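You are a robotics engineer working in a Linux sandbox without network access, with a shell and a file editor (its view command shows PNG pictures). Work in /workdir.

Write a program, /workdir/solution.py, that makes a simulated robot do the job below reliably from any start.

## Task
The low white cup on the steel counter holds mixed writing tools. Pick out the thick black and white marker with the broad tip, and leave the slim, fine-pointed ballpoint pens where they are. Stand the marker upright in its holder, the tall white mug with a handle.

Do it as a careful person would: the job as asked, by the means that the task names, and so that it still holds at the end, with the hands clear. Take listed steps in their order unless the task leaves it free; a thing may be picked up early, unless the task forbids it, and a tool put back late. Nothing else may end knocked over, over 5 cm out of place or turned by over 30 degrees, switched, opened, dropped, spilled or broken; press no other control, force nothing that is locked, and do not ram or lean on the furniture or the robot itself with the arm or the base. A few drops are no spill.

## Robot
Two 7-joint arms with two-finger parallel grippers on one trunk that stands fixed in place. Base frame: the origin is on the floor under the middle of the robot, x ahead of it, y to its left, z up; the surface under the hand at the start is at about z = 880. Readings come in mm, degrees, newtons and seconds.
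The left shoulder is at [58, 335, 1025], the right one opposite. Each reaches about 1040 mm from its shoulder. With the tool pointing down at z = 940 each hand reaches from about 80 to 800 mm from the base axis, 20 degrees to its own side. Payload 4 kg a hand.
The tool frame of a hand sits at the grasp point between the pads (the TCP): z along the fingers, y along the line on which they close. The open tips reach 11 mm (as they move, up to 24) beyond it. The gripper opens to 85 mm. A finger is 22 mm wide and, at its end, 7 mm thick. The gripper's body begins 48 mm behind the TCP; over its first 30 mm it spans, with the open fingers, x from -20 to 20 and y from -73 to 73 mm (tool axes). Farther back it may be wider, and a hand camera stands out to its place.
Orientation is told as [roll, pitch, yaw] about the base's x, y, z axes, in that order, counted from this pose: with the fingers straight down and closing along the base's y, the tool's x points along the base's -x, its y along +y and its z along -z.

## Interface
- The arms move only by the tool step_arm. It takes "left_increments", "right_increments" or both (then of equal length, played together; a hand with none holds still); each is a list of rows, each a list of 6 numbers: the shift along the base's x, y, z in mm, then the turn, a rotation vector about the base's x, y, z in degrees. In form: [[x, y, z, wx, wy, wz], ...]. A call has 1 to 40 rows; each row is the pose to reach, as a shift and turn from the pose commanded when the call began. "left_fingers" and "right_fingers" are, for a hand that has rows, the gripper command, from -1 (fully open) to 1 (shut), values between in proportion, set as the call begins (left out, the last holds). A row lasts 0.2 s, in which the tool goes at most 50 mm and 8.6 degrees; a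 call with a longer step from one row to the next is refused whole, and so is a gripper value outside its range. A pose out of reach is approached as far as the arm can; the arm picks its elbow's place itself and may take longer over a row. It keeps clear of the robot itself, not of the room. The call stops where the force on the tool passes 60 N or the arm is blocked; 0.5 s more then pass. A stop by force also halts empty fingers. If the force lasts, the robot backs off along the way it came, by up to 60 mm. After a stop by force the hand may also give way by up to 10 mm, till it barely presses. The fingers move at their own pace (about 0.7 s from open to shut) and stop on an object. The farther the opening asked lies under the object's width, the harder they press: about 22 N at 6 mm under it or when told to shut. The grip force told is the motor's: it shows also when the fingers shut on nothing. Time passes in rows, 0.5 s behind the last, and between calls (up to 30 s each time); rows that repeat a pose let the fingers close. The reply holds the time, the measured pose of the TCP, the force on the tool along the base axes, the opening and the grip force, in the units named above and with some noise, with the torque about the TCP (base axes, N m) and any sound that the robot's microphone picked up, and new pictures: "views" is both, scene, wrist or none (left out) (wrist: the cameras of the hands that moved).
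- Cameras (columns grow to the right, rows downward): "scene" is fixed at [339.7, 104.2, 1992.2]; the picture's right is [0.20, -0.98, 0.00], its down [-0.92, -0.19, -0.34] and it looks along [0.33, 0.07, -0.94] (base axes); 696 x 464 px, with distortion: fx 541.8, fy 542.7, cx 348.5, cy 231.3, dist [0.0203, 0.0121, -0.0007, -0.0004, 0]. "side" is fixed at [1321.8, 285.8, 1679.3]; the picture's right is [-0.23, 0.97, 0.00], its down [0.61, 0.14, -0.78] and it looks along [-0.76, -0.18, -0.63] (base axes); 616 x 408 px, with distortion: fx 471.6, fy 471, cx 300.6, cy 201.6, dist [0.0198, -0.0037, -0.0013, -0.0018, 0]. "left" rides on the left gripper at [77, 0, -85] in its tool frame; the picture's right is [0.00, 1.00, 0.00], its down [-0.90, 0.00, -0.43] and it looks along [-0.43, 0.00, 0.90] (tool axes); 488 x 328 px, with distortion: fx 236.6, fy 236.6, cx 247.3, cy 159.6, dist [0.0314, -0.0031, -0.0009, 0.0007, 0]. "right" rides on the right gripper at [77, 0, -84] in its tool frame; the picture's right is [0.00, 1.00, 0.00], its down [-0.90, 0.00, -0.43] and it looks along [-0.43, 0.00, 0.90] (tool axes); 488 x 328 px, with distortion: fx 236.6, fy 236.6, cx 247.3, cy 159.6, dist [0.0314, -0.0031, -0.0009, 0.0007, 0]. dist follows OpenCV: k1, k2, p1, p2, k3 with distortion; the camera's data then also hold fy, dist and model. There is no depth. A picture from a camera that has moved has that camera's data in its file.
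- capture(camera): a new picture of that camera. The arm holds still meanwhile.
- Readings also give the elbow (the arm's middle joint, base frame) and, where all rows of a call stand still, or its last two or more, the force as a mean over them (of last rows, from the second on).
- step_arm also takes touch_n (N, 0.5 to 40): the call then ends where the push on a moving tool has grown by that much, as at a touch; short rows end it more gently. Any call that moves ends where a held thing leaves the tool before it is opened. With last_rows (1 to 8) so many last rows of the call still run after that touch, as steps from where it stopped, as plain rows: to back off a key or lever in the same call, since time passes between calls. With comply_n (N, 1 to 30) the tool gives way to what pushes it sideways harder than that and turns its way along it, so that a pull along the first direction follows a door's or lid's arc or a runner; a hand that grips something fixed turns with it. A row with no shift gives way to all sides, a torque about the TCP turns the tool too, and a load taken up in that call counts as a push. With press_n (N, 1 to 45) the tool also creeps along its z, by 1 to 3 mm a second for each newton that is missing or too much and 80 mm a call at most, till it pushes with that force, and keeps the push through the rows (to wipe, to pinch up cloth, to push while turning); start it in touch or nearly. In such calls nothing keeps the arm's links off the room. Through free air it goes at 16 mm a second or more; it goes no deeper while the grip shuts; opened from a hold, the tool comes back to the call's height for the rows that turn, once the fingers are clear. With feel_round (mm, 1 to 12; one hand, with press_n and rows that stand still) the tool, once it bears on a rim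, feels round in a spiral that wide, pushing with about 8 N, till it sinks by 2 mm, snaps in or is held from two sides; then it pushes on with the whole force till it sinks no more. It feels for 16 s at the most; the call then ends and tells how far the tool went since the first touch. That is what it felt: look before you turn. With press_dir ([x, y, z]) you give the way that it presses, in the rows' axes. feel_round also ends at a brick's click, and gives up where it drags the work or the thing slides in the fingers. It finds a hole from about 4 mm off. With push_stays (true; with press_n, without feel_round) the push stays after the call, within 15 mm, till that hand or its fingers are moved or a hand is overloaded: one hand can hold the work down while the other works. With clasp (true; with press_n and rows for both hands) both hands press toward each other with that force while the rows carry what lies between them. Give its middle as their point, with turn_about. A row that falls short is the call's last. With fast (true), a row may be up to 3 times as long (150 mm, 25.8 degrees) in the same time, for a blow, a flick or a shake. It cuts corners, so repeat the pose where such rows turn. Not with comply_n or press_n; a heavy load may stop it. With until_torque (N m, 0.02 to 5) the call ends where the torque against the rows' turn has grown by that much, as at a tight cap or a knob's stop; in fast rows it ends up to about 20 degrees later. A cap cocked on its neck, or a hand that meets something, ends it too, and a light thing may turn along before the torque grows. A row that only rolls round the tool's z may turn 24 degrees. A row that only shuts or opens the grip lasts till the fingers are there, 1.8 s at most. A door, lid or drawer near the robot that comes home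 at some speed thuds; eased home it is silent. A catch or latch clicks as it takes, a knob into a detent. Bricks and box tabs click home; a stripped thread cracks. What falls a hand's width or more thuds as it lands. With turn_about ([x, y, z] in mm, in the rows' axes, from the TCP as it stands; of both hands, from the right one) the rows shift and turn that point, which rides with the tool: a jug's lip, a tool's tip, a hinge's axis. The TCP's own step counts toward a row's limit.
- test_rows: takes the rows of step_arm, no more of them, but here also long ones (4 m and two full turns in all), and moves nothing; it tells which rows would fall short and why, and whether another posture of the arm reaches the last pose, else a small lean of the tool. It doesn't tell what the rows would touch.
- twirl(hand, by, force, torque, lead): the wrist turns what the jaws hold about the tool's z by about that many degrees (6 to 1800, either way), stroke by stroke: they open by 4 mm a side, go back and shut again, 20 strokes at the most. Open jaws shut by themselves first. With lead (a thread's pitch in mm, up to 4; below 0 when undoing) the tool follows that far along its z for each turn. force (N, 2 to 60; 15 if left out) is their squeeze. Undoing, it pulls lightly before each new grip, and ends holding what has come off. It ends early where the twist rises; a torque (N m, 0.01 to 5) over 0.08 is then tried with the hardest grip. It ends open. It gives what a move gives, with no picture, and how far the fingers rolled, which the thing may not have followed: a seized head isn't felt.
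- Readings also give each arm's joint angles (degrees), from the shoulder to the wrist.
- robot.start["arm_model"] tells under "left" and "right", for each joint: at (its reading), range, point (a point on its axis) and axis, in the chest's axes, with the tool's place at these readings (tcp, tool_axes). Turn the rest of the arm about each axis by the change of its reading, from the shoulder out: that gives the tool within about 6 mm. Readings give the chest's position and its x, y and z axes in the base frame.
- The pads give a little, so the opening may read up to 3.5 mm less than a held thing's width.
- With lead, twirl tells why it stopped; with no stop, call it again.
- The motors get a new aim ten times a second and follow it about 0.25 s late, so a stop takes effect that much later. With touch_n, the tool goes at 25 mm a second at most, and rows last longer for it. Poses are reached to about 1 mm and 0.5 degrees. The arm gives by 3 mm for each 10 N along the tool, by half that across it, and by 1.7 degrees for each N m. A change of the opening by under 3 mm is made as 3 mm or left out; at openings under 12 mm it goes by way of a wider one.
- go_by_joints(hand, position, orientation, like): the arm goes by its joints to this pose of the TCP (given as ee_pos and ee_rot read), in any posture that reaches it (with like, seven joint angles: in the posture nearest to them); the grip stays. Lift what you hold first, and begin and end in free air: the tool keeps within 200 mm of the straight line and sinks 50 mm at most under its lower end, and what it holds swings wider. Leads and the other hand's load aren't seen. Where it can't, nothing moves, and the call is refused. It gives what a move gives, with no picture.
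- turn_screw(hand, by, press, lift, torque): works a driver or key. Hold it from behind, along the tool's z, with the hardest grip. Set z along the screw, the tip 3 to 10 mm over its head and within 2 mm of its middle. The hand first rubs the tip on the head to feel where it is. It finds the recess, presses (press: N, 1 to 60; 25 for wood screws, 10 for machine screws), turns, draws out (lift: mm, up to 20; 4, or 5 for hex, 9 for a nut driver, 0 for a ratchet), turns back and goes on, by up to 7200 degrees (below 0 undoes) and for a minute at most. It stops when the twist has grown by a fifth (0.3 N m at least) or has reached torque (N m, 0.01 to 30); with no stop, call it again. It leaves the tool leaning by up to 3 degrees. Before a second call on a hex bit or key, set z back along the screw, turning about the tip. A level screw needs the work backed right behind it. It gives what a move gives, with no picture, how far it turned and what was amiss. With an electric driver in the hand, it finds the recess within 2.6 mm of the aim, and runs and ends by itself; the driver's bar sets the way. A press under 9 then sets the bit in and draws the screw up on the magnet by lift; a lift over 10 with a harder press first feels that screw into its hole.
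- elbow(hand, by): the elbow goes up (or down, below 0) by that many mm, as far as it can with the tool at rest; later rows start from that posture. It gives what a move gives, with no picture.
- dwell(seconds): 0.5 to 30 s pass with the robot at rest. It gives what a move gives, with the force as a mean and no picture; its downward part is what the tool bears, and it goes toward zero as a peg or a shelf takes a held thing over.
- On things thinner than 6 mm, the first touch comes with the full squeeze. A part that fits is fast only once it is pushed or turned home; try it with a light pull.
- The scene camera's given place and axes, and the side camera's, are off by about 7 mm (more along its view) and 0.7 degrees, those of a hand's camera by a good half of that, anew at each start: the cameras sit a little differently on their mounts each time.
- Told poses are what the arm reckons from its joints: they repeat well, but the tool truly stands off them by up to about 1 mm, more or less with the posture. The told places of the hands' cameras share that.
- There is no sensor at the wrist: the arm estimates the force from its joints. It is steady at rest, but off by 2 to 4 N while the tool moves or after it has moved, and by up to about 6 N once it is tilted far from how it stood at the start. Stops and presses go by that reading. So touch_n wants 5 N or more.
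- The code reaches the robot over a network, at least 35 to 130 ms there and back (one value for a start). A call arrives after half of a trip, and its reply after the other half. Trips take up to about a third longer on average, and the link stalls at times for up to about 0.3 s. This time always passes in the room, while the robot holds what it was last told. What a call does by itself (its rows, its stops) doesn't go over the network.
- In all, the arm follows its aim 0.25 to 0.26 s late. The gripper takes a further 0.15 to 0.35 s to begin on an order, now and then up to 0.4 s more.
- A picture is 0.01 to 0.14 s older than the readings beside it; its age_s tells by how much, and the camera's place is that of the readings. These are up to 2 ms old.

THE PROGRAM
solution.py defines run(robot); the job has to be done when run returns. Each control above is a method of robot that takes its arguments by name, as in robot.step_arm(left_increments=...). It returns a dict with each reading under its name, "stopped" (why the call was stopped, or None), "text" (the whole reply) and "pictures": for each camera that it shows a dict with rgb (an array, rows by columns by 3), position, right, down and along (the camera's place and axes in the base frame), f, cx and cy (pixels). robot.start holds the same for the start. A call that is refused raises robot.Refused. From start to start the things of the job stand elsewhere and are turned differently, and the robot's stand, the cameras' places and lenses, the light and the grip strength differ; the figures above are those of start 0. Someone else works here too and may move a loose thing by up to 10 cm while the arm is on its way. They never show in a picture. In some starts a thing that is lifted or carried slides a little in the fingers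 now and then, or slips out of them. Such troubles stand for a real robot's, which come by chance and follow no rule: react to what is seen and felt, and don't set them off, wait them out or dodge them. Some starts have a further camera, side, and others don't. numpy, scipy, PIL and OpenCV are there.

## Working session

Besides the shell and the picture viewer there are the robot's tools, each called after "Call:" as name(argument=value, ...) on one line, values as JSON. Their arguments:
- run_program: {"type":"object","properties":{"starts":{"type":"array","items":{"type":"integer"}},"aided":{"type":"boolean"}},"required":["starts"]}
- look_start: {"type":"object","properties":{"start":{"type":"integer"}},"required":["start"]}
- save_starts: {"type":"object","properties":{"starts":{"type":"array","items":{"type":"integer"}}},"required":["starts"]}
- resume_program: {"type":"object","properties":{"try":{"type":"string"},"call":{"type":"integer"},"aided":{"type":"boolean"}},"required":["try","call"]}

Start 0 reads:
clock: 0.0
left_ee_pos: [461.6, 583.9, 1132.3]
left_ee_rot: [0.0, 0.0, 0.0]
left_wrist_force: [0.0, 0.0, 0.0]
left_wrist_torque: [0.0, 0.0, 0.0]
left_grip_width: 85.1
left_grip_force: 0.0
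left_joint angles: [-16.5, 23.4, 27.6, 62.9, -10.6, 96.0, -139.0]
left_elbow: [221.0, 384.0, 1410.0]
right_ee_pos: [382.4, -255.2, 1136.6]
right_ee_rot: [0.0, 0.0, 0.0]
right_wrist_force: [0.0, 0.0, 0.0]
right_wrist_torque: [0.0, 0.0, 0.0]
right_grip_width: 85.1
right_grip_force: 0.0
right_joint angles: [-51.8, 23.3, -94.6, 86.0, 23.4, 95.5, 139.2]
right_elbow: [150.1, -464.1, 1414.1]
chest position: [0.0, -0.0, 1024.9]
chest axes: [[1.0, -0.0002, 0.0], [0.0002, 1.0, 0.0], [0.0, 0.0, 1.0]]
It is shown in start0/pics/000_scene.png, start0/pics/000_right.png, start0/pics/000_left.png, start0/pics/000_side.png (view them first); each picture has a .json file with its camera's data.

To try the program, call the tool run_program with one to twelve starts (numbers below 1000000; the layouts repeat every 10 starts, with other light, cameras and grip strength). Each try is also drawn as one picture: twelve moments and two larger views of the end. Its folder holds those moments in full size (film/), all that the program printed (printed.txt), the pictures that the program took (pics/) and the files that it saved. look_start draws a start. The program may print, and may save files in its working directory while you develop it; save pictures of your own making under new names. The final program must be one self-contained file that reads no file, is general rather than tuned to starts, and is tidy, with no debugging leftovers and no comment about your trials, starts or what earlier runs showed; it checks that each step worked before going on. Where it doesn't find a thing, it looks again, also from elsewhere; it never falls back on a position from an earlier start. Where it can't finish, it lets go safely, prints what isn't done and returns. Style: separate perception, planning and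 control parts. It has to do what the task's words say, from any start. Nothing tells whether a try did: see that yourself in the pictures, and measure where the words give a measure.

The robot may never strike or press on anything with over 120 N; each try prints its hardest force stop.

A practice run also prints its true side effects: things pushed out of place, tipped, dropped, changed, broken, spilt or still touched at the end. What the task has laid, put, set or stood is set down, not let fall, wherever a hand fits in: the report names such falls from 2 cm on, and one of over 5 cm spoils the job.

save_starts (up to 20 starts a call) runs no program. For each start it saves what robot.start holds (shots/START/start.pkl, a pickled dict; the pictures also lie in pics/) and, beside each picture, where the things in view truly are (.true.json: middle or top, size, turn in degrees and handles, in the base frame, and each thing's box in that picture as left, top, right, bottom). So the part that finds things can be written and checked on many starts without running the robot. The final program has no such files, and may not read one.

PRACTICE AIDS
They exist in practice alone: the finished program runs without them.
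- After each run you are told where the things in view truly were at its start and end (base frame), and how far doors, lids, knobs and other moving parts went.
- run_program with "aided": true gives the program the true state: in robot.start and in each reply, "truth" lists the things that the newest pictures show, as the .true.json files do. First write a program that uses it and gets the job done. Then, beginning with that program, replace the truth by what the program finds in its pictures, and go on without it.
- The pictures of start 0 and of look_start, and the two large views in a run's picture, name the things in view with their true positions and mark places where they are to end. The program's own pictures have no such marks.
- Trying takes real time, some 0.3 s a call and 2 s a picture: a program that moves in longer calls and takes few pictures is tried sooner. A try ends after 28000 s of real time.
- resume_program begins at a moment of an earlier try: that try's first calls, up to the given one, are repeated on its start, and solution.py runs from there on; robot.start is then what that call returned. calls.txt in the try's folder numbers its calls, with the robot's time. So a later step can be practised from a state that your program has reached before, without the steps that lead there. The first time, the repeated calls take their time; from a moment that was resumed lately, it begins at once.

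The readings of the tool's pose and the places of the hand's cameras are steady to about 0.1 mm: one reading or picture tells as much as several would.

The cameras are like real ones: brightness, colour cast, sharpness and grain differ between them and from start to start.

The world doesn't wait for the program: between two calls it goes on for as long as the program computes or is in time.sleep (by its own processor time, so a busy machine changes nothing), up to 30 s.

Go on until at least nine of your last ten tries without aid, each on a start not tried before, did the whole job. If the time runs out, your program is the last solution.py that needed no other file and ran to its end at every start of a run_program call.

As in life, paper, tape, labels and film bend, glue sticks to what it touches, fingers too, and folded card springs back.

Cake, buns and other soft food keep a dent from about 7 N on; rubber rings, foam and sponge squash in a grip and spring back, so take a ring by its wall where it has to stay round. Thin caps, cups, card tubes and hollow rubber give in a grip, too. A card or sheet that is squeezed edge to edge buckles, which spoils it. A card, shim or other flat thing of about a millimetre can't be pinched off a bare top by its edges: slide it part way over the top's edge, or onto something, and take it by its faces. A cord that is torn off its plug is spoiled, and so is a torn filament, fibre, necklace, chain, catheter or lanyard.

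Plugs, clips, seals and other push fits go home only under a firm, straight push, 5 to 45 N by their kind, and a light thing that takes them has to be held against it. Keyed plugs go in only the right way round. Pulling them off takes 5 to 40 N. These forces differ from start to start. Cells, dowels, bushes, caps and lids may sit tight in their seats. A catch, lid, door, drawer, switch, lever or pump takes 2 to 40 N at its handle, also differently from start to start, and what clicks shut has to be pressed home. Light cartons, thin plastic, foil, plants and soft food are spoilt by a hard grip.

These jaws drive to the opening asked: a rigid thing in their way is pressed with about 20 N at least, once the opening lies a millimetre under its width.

```bash
cd /workdir; ls -laR . | head -50; cat start0/pics/*.json
```

```text
.:
total 16
drwxr-xr-x  4 agent agent 4096 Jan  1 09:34 .
drwxr-xr-x 22 root  root  4096 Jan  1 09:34 ..
drwxr-xr-x  2 agent agent 4096 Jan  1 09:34 pics
drwxr-xr-x  3 agent agent 4096 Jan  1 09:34 start0

./pics:
total 8
drwxr-xr-x 2 agent agent 4096 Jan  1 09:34 .
drwxr-xr-x 4 agent agent 4096 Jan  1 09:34 ..

./start0:
total 12
drwxr-xr-x 3 agent agent 4096 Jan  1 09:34 .
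drwxr-xr-x 4 agent agent 4096 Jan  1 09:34 ..
drwxr-xr-x 2 agent agent 4096 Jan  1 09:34 pics

./start0/pics:
total 1236
drwxr-xr-x 2 agent agent   4096 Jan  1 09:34 .
drwxr-xr-x 3 agent agent   4096 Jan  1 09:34 ..
-rw-r--r-- 1 agent agent    272 Jan  1  1970 000_left.json
-rw-r--r-- 1 agent agent 189560 Jan  1  1970 000_left.png
-rw-r--r-- 1 agent agent    274 Jan  1  1970 000_right.json
-rw-r--r-- 1 agent agent 216712 Jan  1  1970 000_right.png
-rw-r--r-- 1 agent agent    273 Jan  1  1970 000_scene.json
-rw-r--r-- 1 agent agent 403507 Jan  1  1970 000_scene.png
-rw-r--r-- 1 agent agent    277 Jan  1  1970 000_side.json
-rw-r--r-- 1 agent agent 423944 Jan  1  1970 000_side.png
{"position": [384.1, 584.0, 1216.0], "right": [0.0006, 1.0, 0.0006], "down": [0.9026, -0.0009, 0.4306], "along": [0.4306, 0.0002, -0.9026], "f": 236.6, "cx": 247.3, "cy": 159.6, "fy": 236.6, "dist": [0.0314, -0.0031, -0.0009, 0.0007, 0], "model": "radial", "age_s": 0.023}{"position": [305.2, -255.2, 1221.1], "right": [0.0009, 1.0, 0.0001], "down": [0.9022, -0.0009, 0.4313], "along": [0.4313, -0.0004, -0.9022], "f": 236.6, "cx": 247.3, "cy": 159.6, "fy": 236.6, "dist": [0.0314, -0.0031, -0.0009, 0.0007, 0], "model": "radial", "age_s": 0.026}{"position": [339.7, 104.2, 1992.2], "right": [0.2031, -0.9792, 0.0], "down": [-0.9209, -0.191, -0.3397], "along": [0.3326, 0.069, -0.9405], "f": 541.8, "cx": 348.5, "cy": 231.3, "fy": 542.7, "dist": [0.0203, 0.0121, -0.0007, -0.0004, 0], "model": "radial", "age_s": 0.048}{"position": [1321.8, 285.8, 1679.3], "right": [-0.2274, 0.9738, 0.0], "down": [0.6148, 0.1435, -0.7755], "along": [-0.7552, -0.1763, -0.6313], "f": 471.6, "cx": 300.6, "cy": 201.6, "fy": 471.0, "dist": [0.0198, -0.0037, -0.0013, -0.0018, 0], "model": "radial", "age_s": 0.029}
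```

View /workdir/start0/pics/000_scene.png

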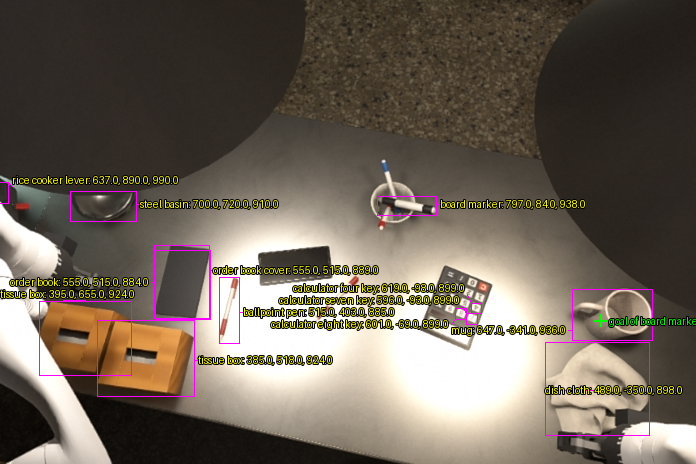

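View /workdir/start0/pics/000_right.png

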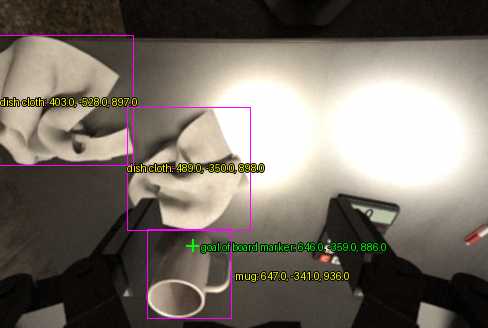

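View /workdir/start0/pics/000_left.png

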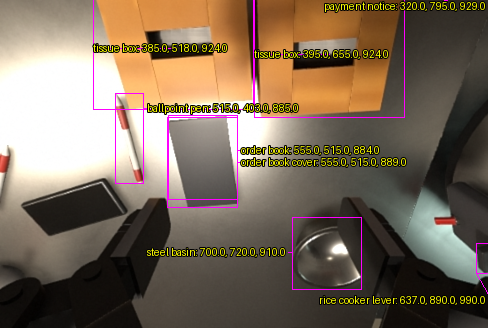

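View /workdir/start0/pics/000_side.png

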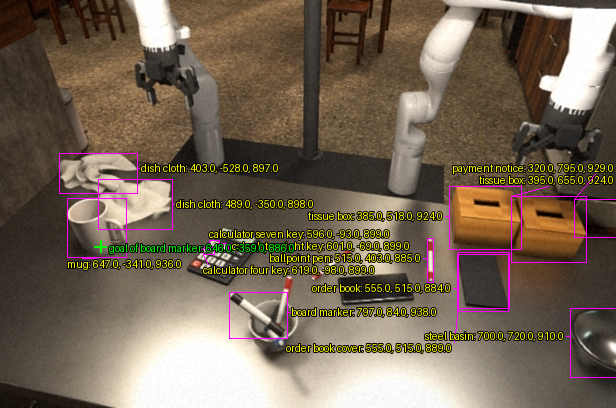

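Call:
save_starts(starts=[0,1,2,3,4,5,6,7,8,9,10,11,12,13,14,15,16,17,18,19])

```text
shots/0: start.pkl, pics/000_scene.true.json, pics/000_right.true.json, pics/000_left.true.json, pics/000_side.true.json
shots/1: start.pkl, pics/000_scene.true.json, pics/000_right.true.json, pics/000_left.true.json, pics/000_side.true.json
shots/2: start.pkl, pics/000_scene.true.json, pics/000_right.true.json, pics/000_left.true.json, pics/000_side.true.json
shots/3: start.pkl, pics/000_scene.true.json, pics/000_right.true.json, pics/000_left.true.json, pics/000_side.true.json
shots/4: start.pkl, pics/000_scene.true.json, pics/000_right.true.json, pics/000_left.true.json, pics/000_side.true.json
shots/5: start.pkl, pics/000_scene.true.json, pics/000_right.true.json, pics/000_left.true.json, pics/000_side.true.json
shots/6: start.pkl, pics/000_scene.true.json, pics/000_right.true.json, pics/000_left.true.json, pics/000_side.true.json
shots/7: start.pkl, pics/000_scene.true.json, pics/000_right.true.json, pics/000_left.true.json, pics/000_side.true.json
shots/8: start.pkl, pics/000_scene.true.json, pics/000_right.true.json, pics/000_left.true.json, pics/000_side.true.json
shots/9: start.pkl, pics/000_scene.true.json, pics/000_right.true.json, pics/000_left.true.json, pics/000_side.true.json
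shots/10: start.pkl, pics/000_scene.true.json, pics/000_right.true.json, pics/000_left.true.json, pics/000_side.true.json
shots/11: start.pkl, pics/000_scene.true.json, pics/000_right.true.json, pics/000_left.true.json, pics/000_side.true.json
shots/12: start.pkl, pics/000_scene.true.json, pics/000_right.true.json, pics/000_left.true.json, pics/000_side.true.json
shots/13: start.pkl, pics/000_scene.true.json, pics/000_right.true.json, pics/000_left.true.json, pics/000_side.true.json
shots/14: start.pkl, pics/000_scene.true.json, pics/000_right.true.json, pics/000_left.true.json, pics/000_side.true.json
shots/15: start.pkl, pics/000_scene.true.json, pics/000_right.true.json, pics/000_left.true.json, pics/000_side.true.json
shots/16: start.pkl, pics/000_scene.true.json, pics/000_right.true.json, pics/000_left.true.json, pics/000_side.true.json
shots/17: start.pkl, pics/000_scene.true.json, pics/000_right.true.json, pics/000_left.true.json, pics/000_side.true.json
shots/18: start.pkl, pics/000_scene.true.json, pics/000_right.true.json, pics/000_left.true.json, pics/000_side.true.json
shots/19: start.pkl, pics/000_scene.true.json, pics/000_right.true.json, pics/000_left.true.json, pics/000_side.true.json
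```

```bash
cd /workdir; ls -R shots | head -40; nproc; free -g; python3 -c "import cv2, scipy, numpy, sys; print(cv2.__version__, scipy.__version__, numpy.__version__, sys.version)"; pip list 2>/dev/null
```

```text
shots:
0
1
10
11
12
13
14
15
16
17
18
19
2
3
4
5
6
7
8
9

shots/0:
pics
start.pkl

shots/0/pics:
000_left.json
000_left.png
000_left.true.json
000_right.json
000_right.png
000_right.true.json
000_scene.json
000_scene.png
000_scene.true.json
000_side.json
000_side.png
000_side.true.json

2
               total        used        free      shared  buff/cache   available
Mem:               3           0           3           0           0           3
Swap:              0           0           0
4.12.0 1.16.1 2.3.5 3.13.15 (main, Aug  5 2026, 12:25:43) [GCC 15.3.0]
```

```bash
cd /workdir; cat shots/0/pics/000_scene.true.json; echo; python3 -c "
import pickle
s=pickle.load(open('shots/0/start.pkl','rb'))
for k,v in s.items():
    if k=='pictures':
        for c,p in v.items(): print(c,{a:(b.shape if a=='rgb' else b) for a,b in p.items()})
    else: print(k,repr(v))
"
```

```text
{"time_s": 0.0, "things": [{"name": "board marker", "centre": [797.0, 84.0, 938.0], "size": [140.0, 18.0, 16.0], "yaw": -103.0, "tilt": 42, "foot_top_z": [897.0, 980.0], "box": [377, 196, 436, 215]}, {"name": "mug", "top": [646.0, -359.0, 886.0], "size": [51.0, 51.0], "yaw": 88.0}, {"name": "tissue box", "centre": [395.0, 655.0, 924.0], "size": [125.0, 115.0, 88.0], "yaw": -87.0, "tilt": 0, "foot_top_z": [880.0, 968.0], "box": [39, 301, 131, 375]}, {"name": "tissue box", "centre": [385.0, 518.0, 924.0], "size": [130.0, 115.0, 88.0], "yaw": -86.0, "tilt": 0, "foot_top_z": [880.0, 968.0], "box": [97, 320, 194, 396]}, {"name": "order book cover", "centre": [555.0, 515.0, 889.0], "handles":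 [[482.0, 509.0, 889.0]], "moves": "turns", "axis": [-0.09, 1.0, 0.0], "pivot": [630.0, 521.0, 889.0], "now": -0.0, "shut_open": [0.0, 170.0], "box": [154, 245, 209, 318]}, {"name": "order book", "centre": [555.0, 515.0, 884.0], "size": [85.0, 150.0, 8.0], "yaw": -85.0, "tilt": 0, "foot_top_z": [880.0, 888.0], "box": [155, 250, 210, 319]}, {"name": "dish cloth", "centre": [489.0, -350.0, 898.0], "corners": [[597.0, -344.0, 895.0], [506.0, -249.0, 896.0], [386.0, -305.0, 881.0], [518.0, -444.0, 881.0]], "top_z": 936.0, "own_corners": [[386.0, -305.0, 881.0], [458.0, -349.0, 881.0], [529.0, -341.0, 881.0], [501.0, -260.0, 881.0]], "lies_open": 0.27, "box": [545, 342, 649, 435]}, {"name": "ballpoint pen", "centre": [515.0, 403.0, 885.0], "size": [140.0, 13.0, 10.0], "yaw": 2.0, "tilt": 0, "foot_top_z": [880.0, 890.0], "box": [219, 277, 239, 343]}, {"name": "payment notice", "centre": [320.0, 795.0, 929.0], "size": [135.0, 30.0, 97.0], "yaw": -88.0, "tilt": 0, "foot_top_z": [880.0, 977.0]}, {"name": "mug", "centre": [647.0, -341.0, 936.0], "size": [121.0, 82.0, 112.0], "yaw": 88.0, "tilt": 0, "foot_top_z": [880.0, 992.0], "handles": [[648.0, -287.0, 944.0]], "box": [572, 289, 652, 340]}, {"name": "steel basin", "centre": [700.0, 720.0, 910.0], "size": [124.0, 124.0, 61.0], "yaw": -90.0, "tilt": 0, "foot_top_z": [880.0, 941.0], "box": [70, 191, 136, 221]}, {"name": "calculator seven key", "centre": [596.0, -93.0, 899.0], "handles": [[596.0, -93.0, 901.0]], "moves": "slides", "axis": [0.0, 0.0, -1.0], "now": -0.0, "shut_open": [0.0, 2.0], "box": [466, 313, 477, 324]}, {"name": "dish cloth", "centre": [403.0, -528.0, 897.0], "corners": [[458.0, -585.0, 909.0], [447.0, -424.0, 894.0], [343.0, -427.0, 881.0], [364.0, -650.0, 890.0]], "top_z": 937.0, "own_corners": [[413.0, -427.0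, 891.0], [433.0, -544.0, 881.0], [363.0, -639.0, 881.0], [343.0, -427.0, 881.0]], "lies_open": 0.34}, {"name": "calculator four key", "centre": [619.0, -98.0, 899.0], "handles": [[619.0, -98.0, 901.0]], "moves": "slides", "axis": [0.0, 0.0, -1.0], "now": -0.0, "shut_open": [0.0, 2.0], "box": [471, 303, 481, 313]}, {"name": "calculator eight key", "centre": [601.0, -69.0, 899.0], "handles": [[601.0, -69.0, 901.0]], "moves": "slides", "axis": [0.0, 0.0, -1.0], "now": -0.0, "shut_open": [0.0, 2.0], "box": [455, 308, 466, 319]}, {"name": "rice cooker lever", "centre": [637.0, 890.0, 990.0], "handles": [[638.0, 888.0, 995.0]], "moves": "slides", "axis": [0.0, 0.0, -1.0], "now": -0.0, "shut_open": [0.0, 18.0], "box": [-7, 182, 8, 203]}]}
stopped None
text 'clock: 0.0\nleft_ee_pos: [461.6, 583.9, 1132.3]\nleft_ee_rot: [0.0, 0.0, 0.0]\nleft_wrist_force: [0.0, 0.0, 0.0]\nleft_wrist_torque: [0.0, 0.0, 0.0]\nleft_grip_width: 85.1\nleft_grip_force: 0.0\nleft_joint angles: [-16.5, 23.4, 27.6, 62.9, -10.6, 96.0, -139.0]\nleft_elbow: [221.0, 384.0, 1410.0]\nright_ee_pos: [382.4, -255.2, 1136.6]\nright_ee_rot: [0.0, 0.0, 0.0]\nright_wrist_force: [0.0, 0.0, 0.0]\nright_wrist_torque: [0.0, 0.0, 0.0]\nright_grip_width: 85.1\nright_grip_force: 0.0\nright_joint angles: [-51.8, 23.3, -94.6, 86.0, 23.4, 95.5, 139.2]\nright_elbow: [150.1, -464.1, 1414.1]\nchest position: [0.0, -0.0, 1024.9]\nchest axes: [[1.0, -0.0002, 0.0], [0.0002, 1.0, 0.0], [0.0, 0.0, 1.0]]'
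clock 0.0
left_ee_pos [461.6, 583.9, 1132.3]
left_ee_rot [0.0, 0.0, 0.0]
left_wrist_force [0.0, 0.0, 0.0]
left_wrist_torque [0.0, 0.0, 0.0]
left_grip_width 85.1
left_grip_force 0.0
left_joint angles [-16.5, 23.4, 27.6, 62.9, -10.6, 96.0, -139.0]
left_elbow [221.0, 384.0, 1410.0]
right_ee_pos [382.4, -255.2, 1136.6]
right_ee_rot [0.0, 0.0, 0.0]
right_wrist_force [0.0, 0.0, 0.0]
right_wrist_torque [0.0, 0.0, 0.0]
right_grip_width 85.1
right_grip_force 0.0
right_joint angles [-51.8, 23.3, -94.6, 86.0, 23.4, 95.5, 139.2]
right_elbow [150.1, -464.1, 1414.1]
chest position [0.0, -0.0, 1024.9]
chest axes [[1.0, -0.0002, 0.0], [0.0002, 1.0, 0.0], [0.0, 0.0, 1.0]]
scene {'position': array([ 339.7,  104.2, 1992.2]), 'right': array([ 0.2031, -0.9792,  0.    ]), 'down': array([-0.9209, -0.191 , -0.3397]), 'along': array([ 0.3326,  0.069 , -0.9405]), 'f': 541.8, 'cx': 348.5, 'cy': 231.3, 'fy': 542.7, 'dist': array([ 0.0203,  0.0121, -0.0007, -0.0004,  0.    ]), 'model': 'radial', 'age_s': 0.048, 'rgb': (464, 696, 3)}
right {'position': array([ 305.2, -255.2, 1221.1]), 'right': array([9.e-04, 1.e+00, 1.e-04]), 'down': array([ 9.022e-01, -9.000e-04,  4.313e-01]), 'along': array([ 4.313e-01, -4.000e-04, -9.022e-01]), 'f': 236.6, 'cx': 247.3, 'cy': 159.6, 'fy': 236.6, 'dist': array([ 0.0314, -0.0031, -0.0009,  0.0007,  0.    ]), 'model': 'radial', 'age_s': 0.026, 'rgb': (328, 488, 3)}
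left {'position': array([ 384.1,  584. , 1216. ]), 'right': array([6.e-04, 1.e+00, 6.e-04]), 'down': array([ 9.026e-01, -9.000e-04,  4.306e-01]), 'along': array([ 4.306e-01,  2.000e-04, -9.026e-01]), 'f': 236.6, 'cx': 247.3, 'cy': 159.6, 'fy': 236.6, 'dist': array([ 0.0314, -0.0031, -0.0009,  0.0007,  0.    ]), 'model': 'radial', 'age_s': 0.023, 'rgb': (328, 488, 3)}
side {'position': array([1321.8,  285.8, 1679.3]), 'right': array([-0.2274,  0.9738,  0.    ]), 'down': array([ 0.6148,  0.1435, -0.7755]), 'along': array([-0.7552, -0.1763, -0.6313]), 'f': 471.6, 'cx': 300.6, 'cy': 201.6, 'fy': 471.0, 'dist': array([ 0.0198, -0.0037, -0.0013, -0.0018,  0.    ]), 'model': 'radial', 'age_s': 0.029, 'rgb': (408, 616, 3)}
arm_model {'left': {'at': [-16.5, 23.39, 27.56, 62.89, -10.65, 96.04, -139.01], 'range': [[-175.0, 175.0], [-126.0, 126.0], [-175.0, 175.0], [2.0, 145.0], [-175.0, 175.0], [-117.0, 117.0], [-175.0, 175.0]], 'point': [[60.0, 330.0, -128.4], [58.5, 335.2, 0.0], [136.7, 365.0, 193.1], [221.0, 384.0, 385.0], [381.8, 515.3, 405.7], [461.4, 584.2, 416.8], [461.5, 584.0, 249.4]], 'axis': [[0.0, 0.0, -1.0], [-0.284, 0.9588, 0.0], [0.3806, 0.1127, 0.9178], [-0.6589, 0.7295, 0.1837], [0.751, 0.6519, 0.1049], [-0.6555, 0.7552, -0.0001], [-0.0002, -0.0002, -1.0]], 'slides': [False, False, False, False, False, False, False], 'tcp': [461.5, 584.0, 107.3], 'tool_axes': [[-1.0, 0.0004, 0.0002], [0.0004, 1.0, -0.0002], [-0.0002, -0.0002, -1.0]]}, 'right': {'at': [-51.85, 23.32, -94.57, 85.99, 23.38, 95.48, 139.21], 'range': [[-175.0, 175.0], [-126.0, 126.0], [-175.0, 175.0], [2.0, 145.0], [-175.0, 175.0], [-117.0, 117.0], [-175.0, 175.0]], 'point': [[60.0, -330.0, -128.4], [55.8, -333.3, 0.0], [102.2, -402.8, 193.2], [149.7, -464.0, 388.9], [302.8, -324.3, 411.4], [382.6, -255.3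, 421.5], [382.5, -255.2, 254.0]], 'axis': [[0.0, 0.0, 1.0], [0.7864, 0.6178, 0.0], [-0.2446, 0.3113, -0.9183], [-0.6281, 0.6706, 0.3947], [-0.754, -0.6499, -0.0957], [-0.6529, 0.7575, -0.0004], [-0.0004, 0.0002, 1.0]], 'slides': [False, False, False, False, False, False, False], 'tcp': [382.6, -255.2, 112.0], 'tool_axes': [[-1.0, 0.0005, -0.0004], [0.0005, 1.0, -0.0002], [0.0004, -0.0002, -1.0]]}}
```

```bash
cd /workdir; mkdir -p dev; cat > dev/mont.py <<'E'
import cv2, numpy as np, sys
def mont(ims, cols, out=None):
    h=max(i.shape[0] for i in ims); w=max(i.shape[1] for i in ims)
    rows=(len(ims)+cols-1)//cols
    M=np.zeros((rows*h,cols*w,3),np.uint8)
    for k,i in enumerate(ims):
        r,c=divmod(k,cols); M[r*h:r*h+i.shape[0],c*w:c*w+i.shape[1]]=i
    if out: cv2.imwrite(out,M)
    return M
E
python3 -c "
import sys; sys.path.insert(0,'dev')
from mont import *
for a,b,n in ((0,6,'a'),(6,12,'b')):
    ims=[]
    for s in range(a,b):
        i=cv2.imread(f'shots/{s}/pics/000_scene.png'); cv2.putText(i,str(s),(5,25),0,0.8,(0,255,0),2); ims.append(i)
    mont(ims,2,f'dev/m_{n}.png')
"
```

```text
(no output)
```

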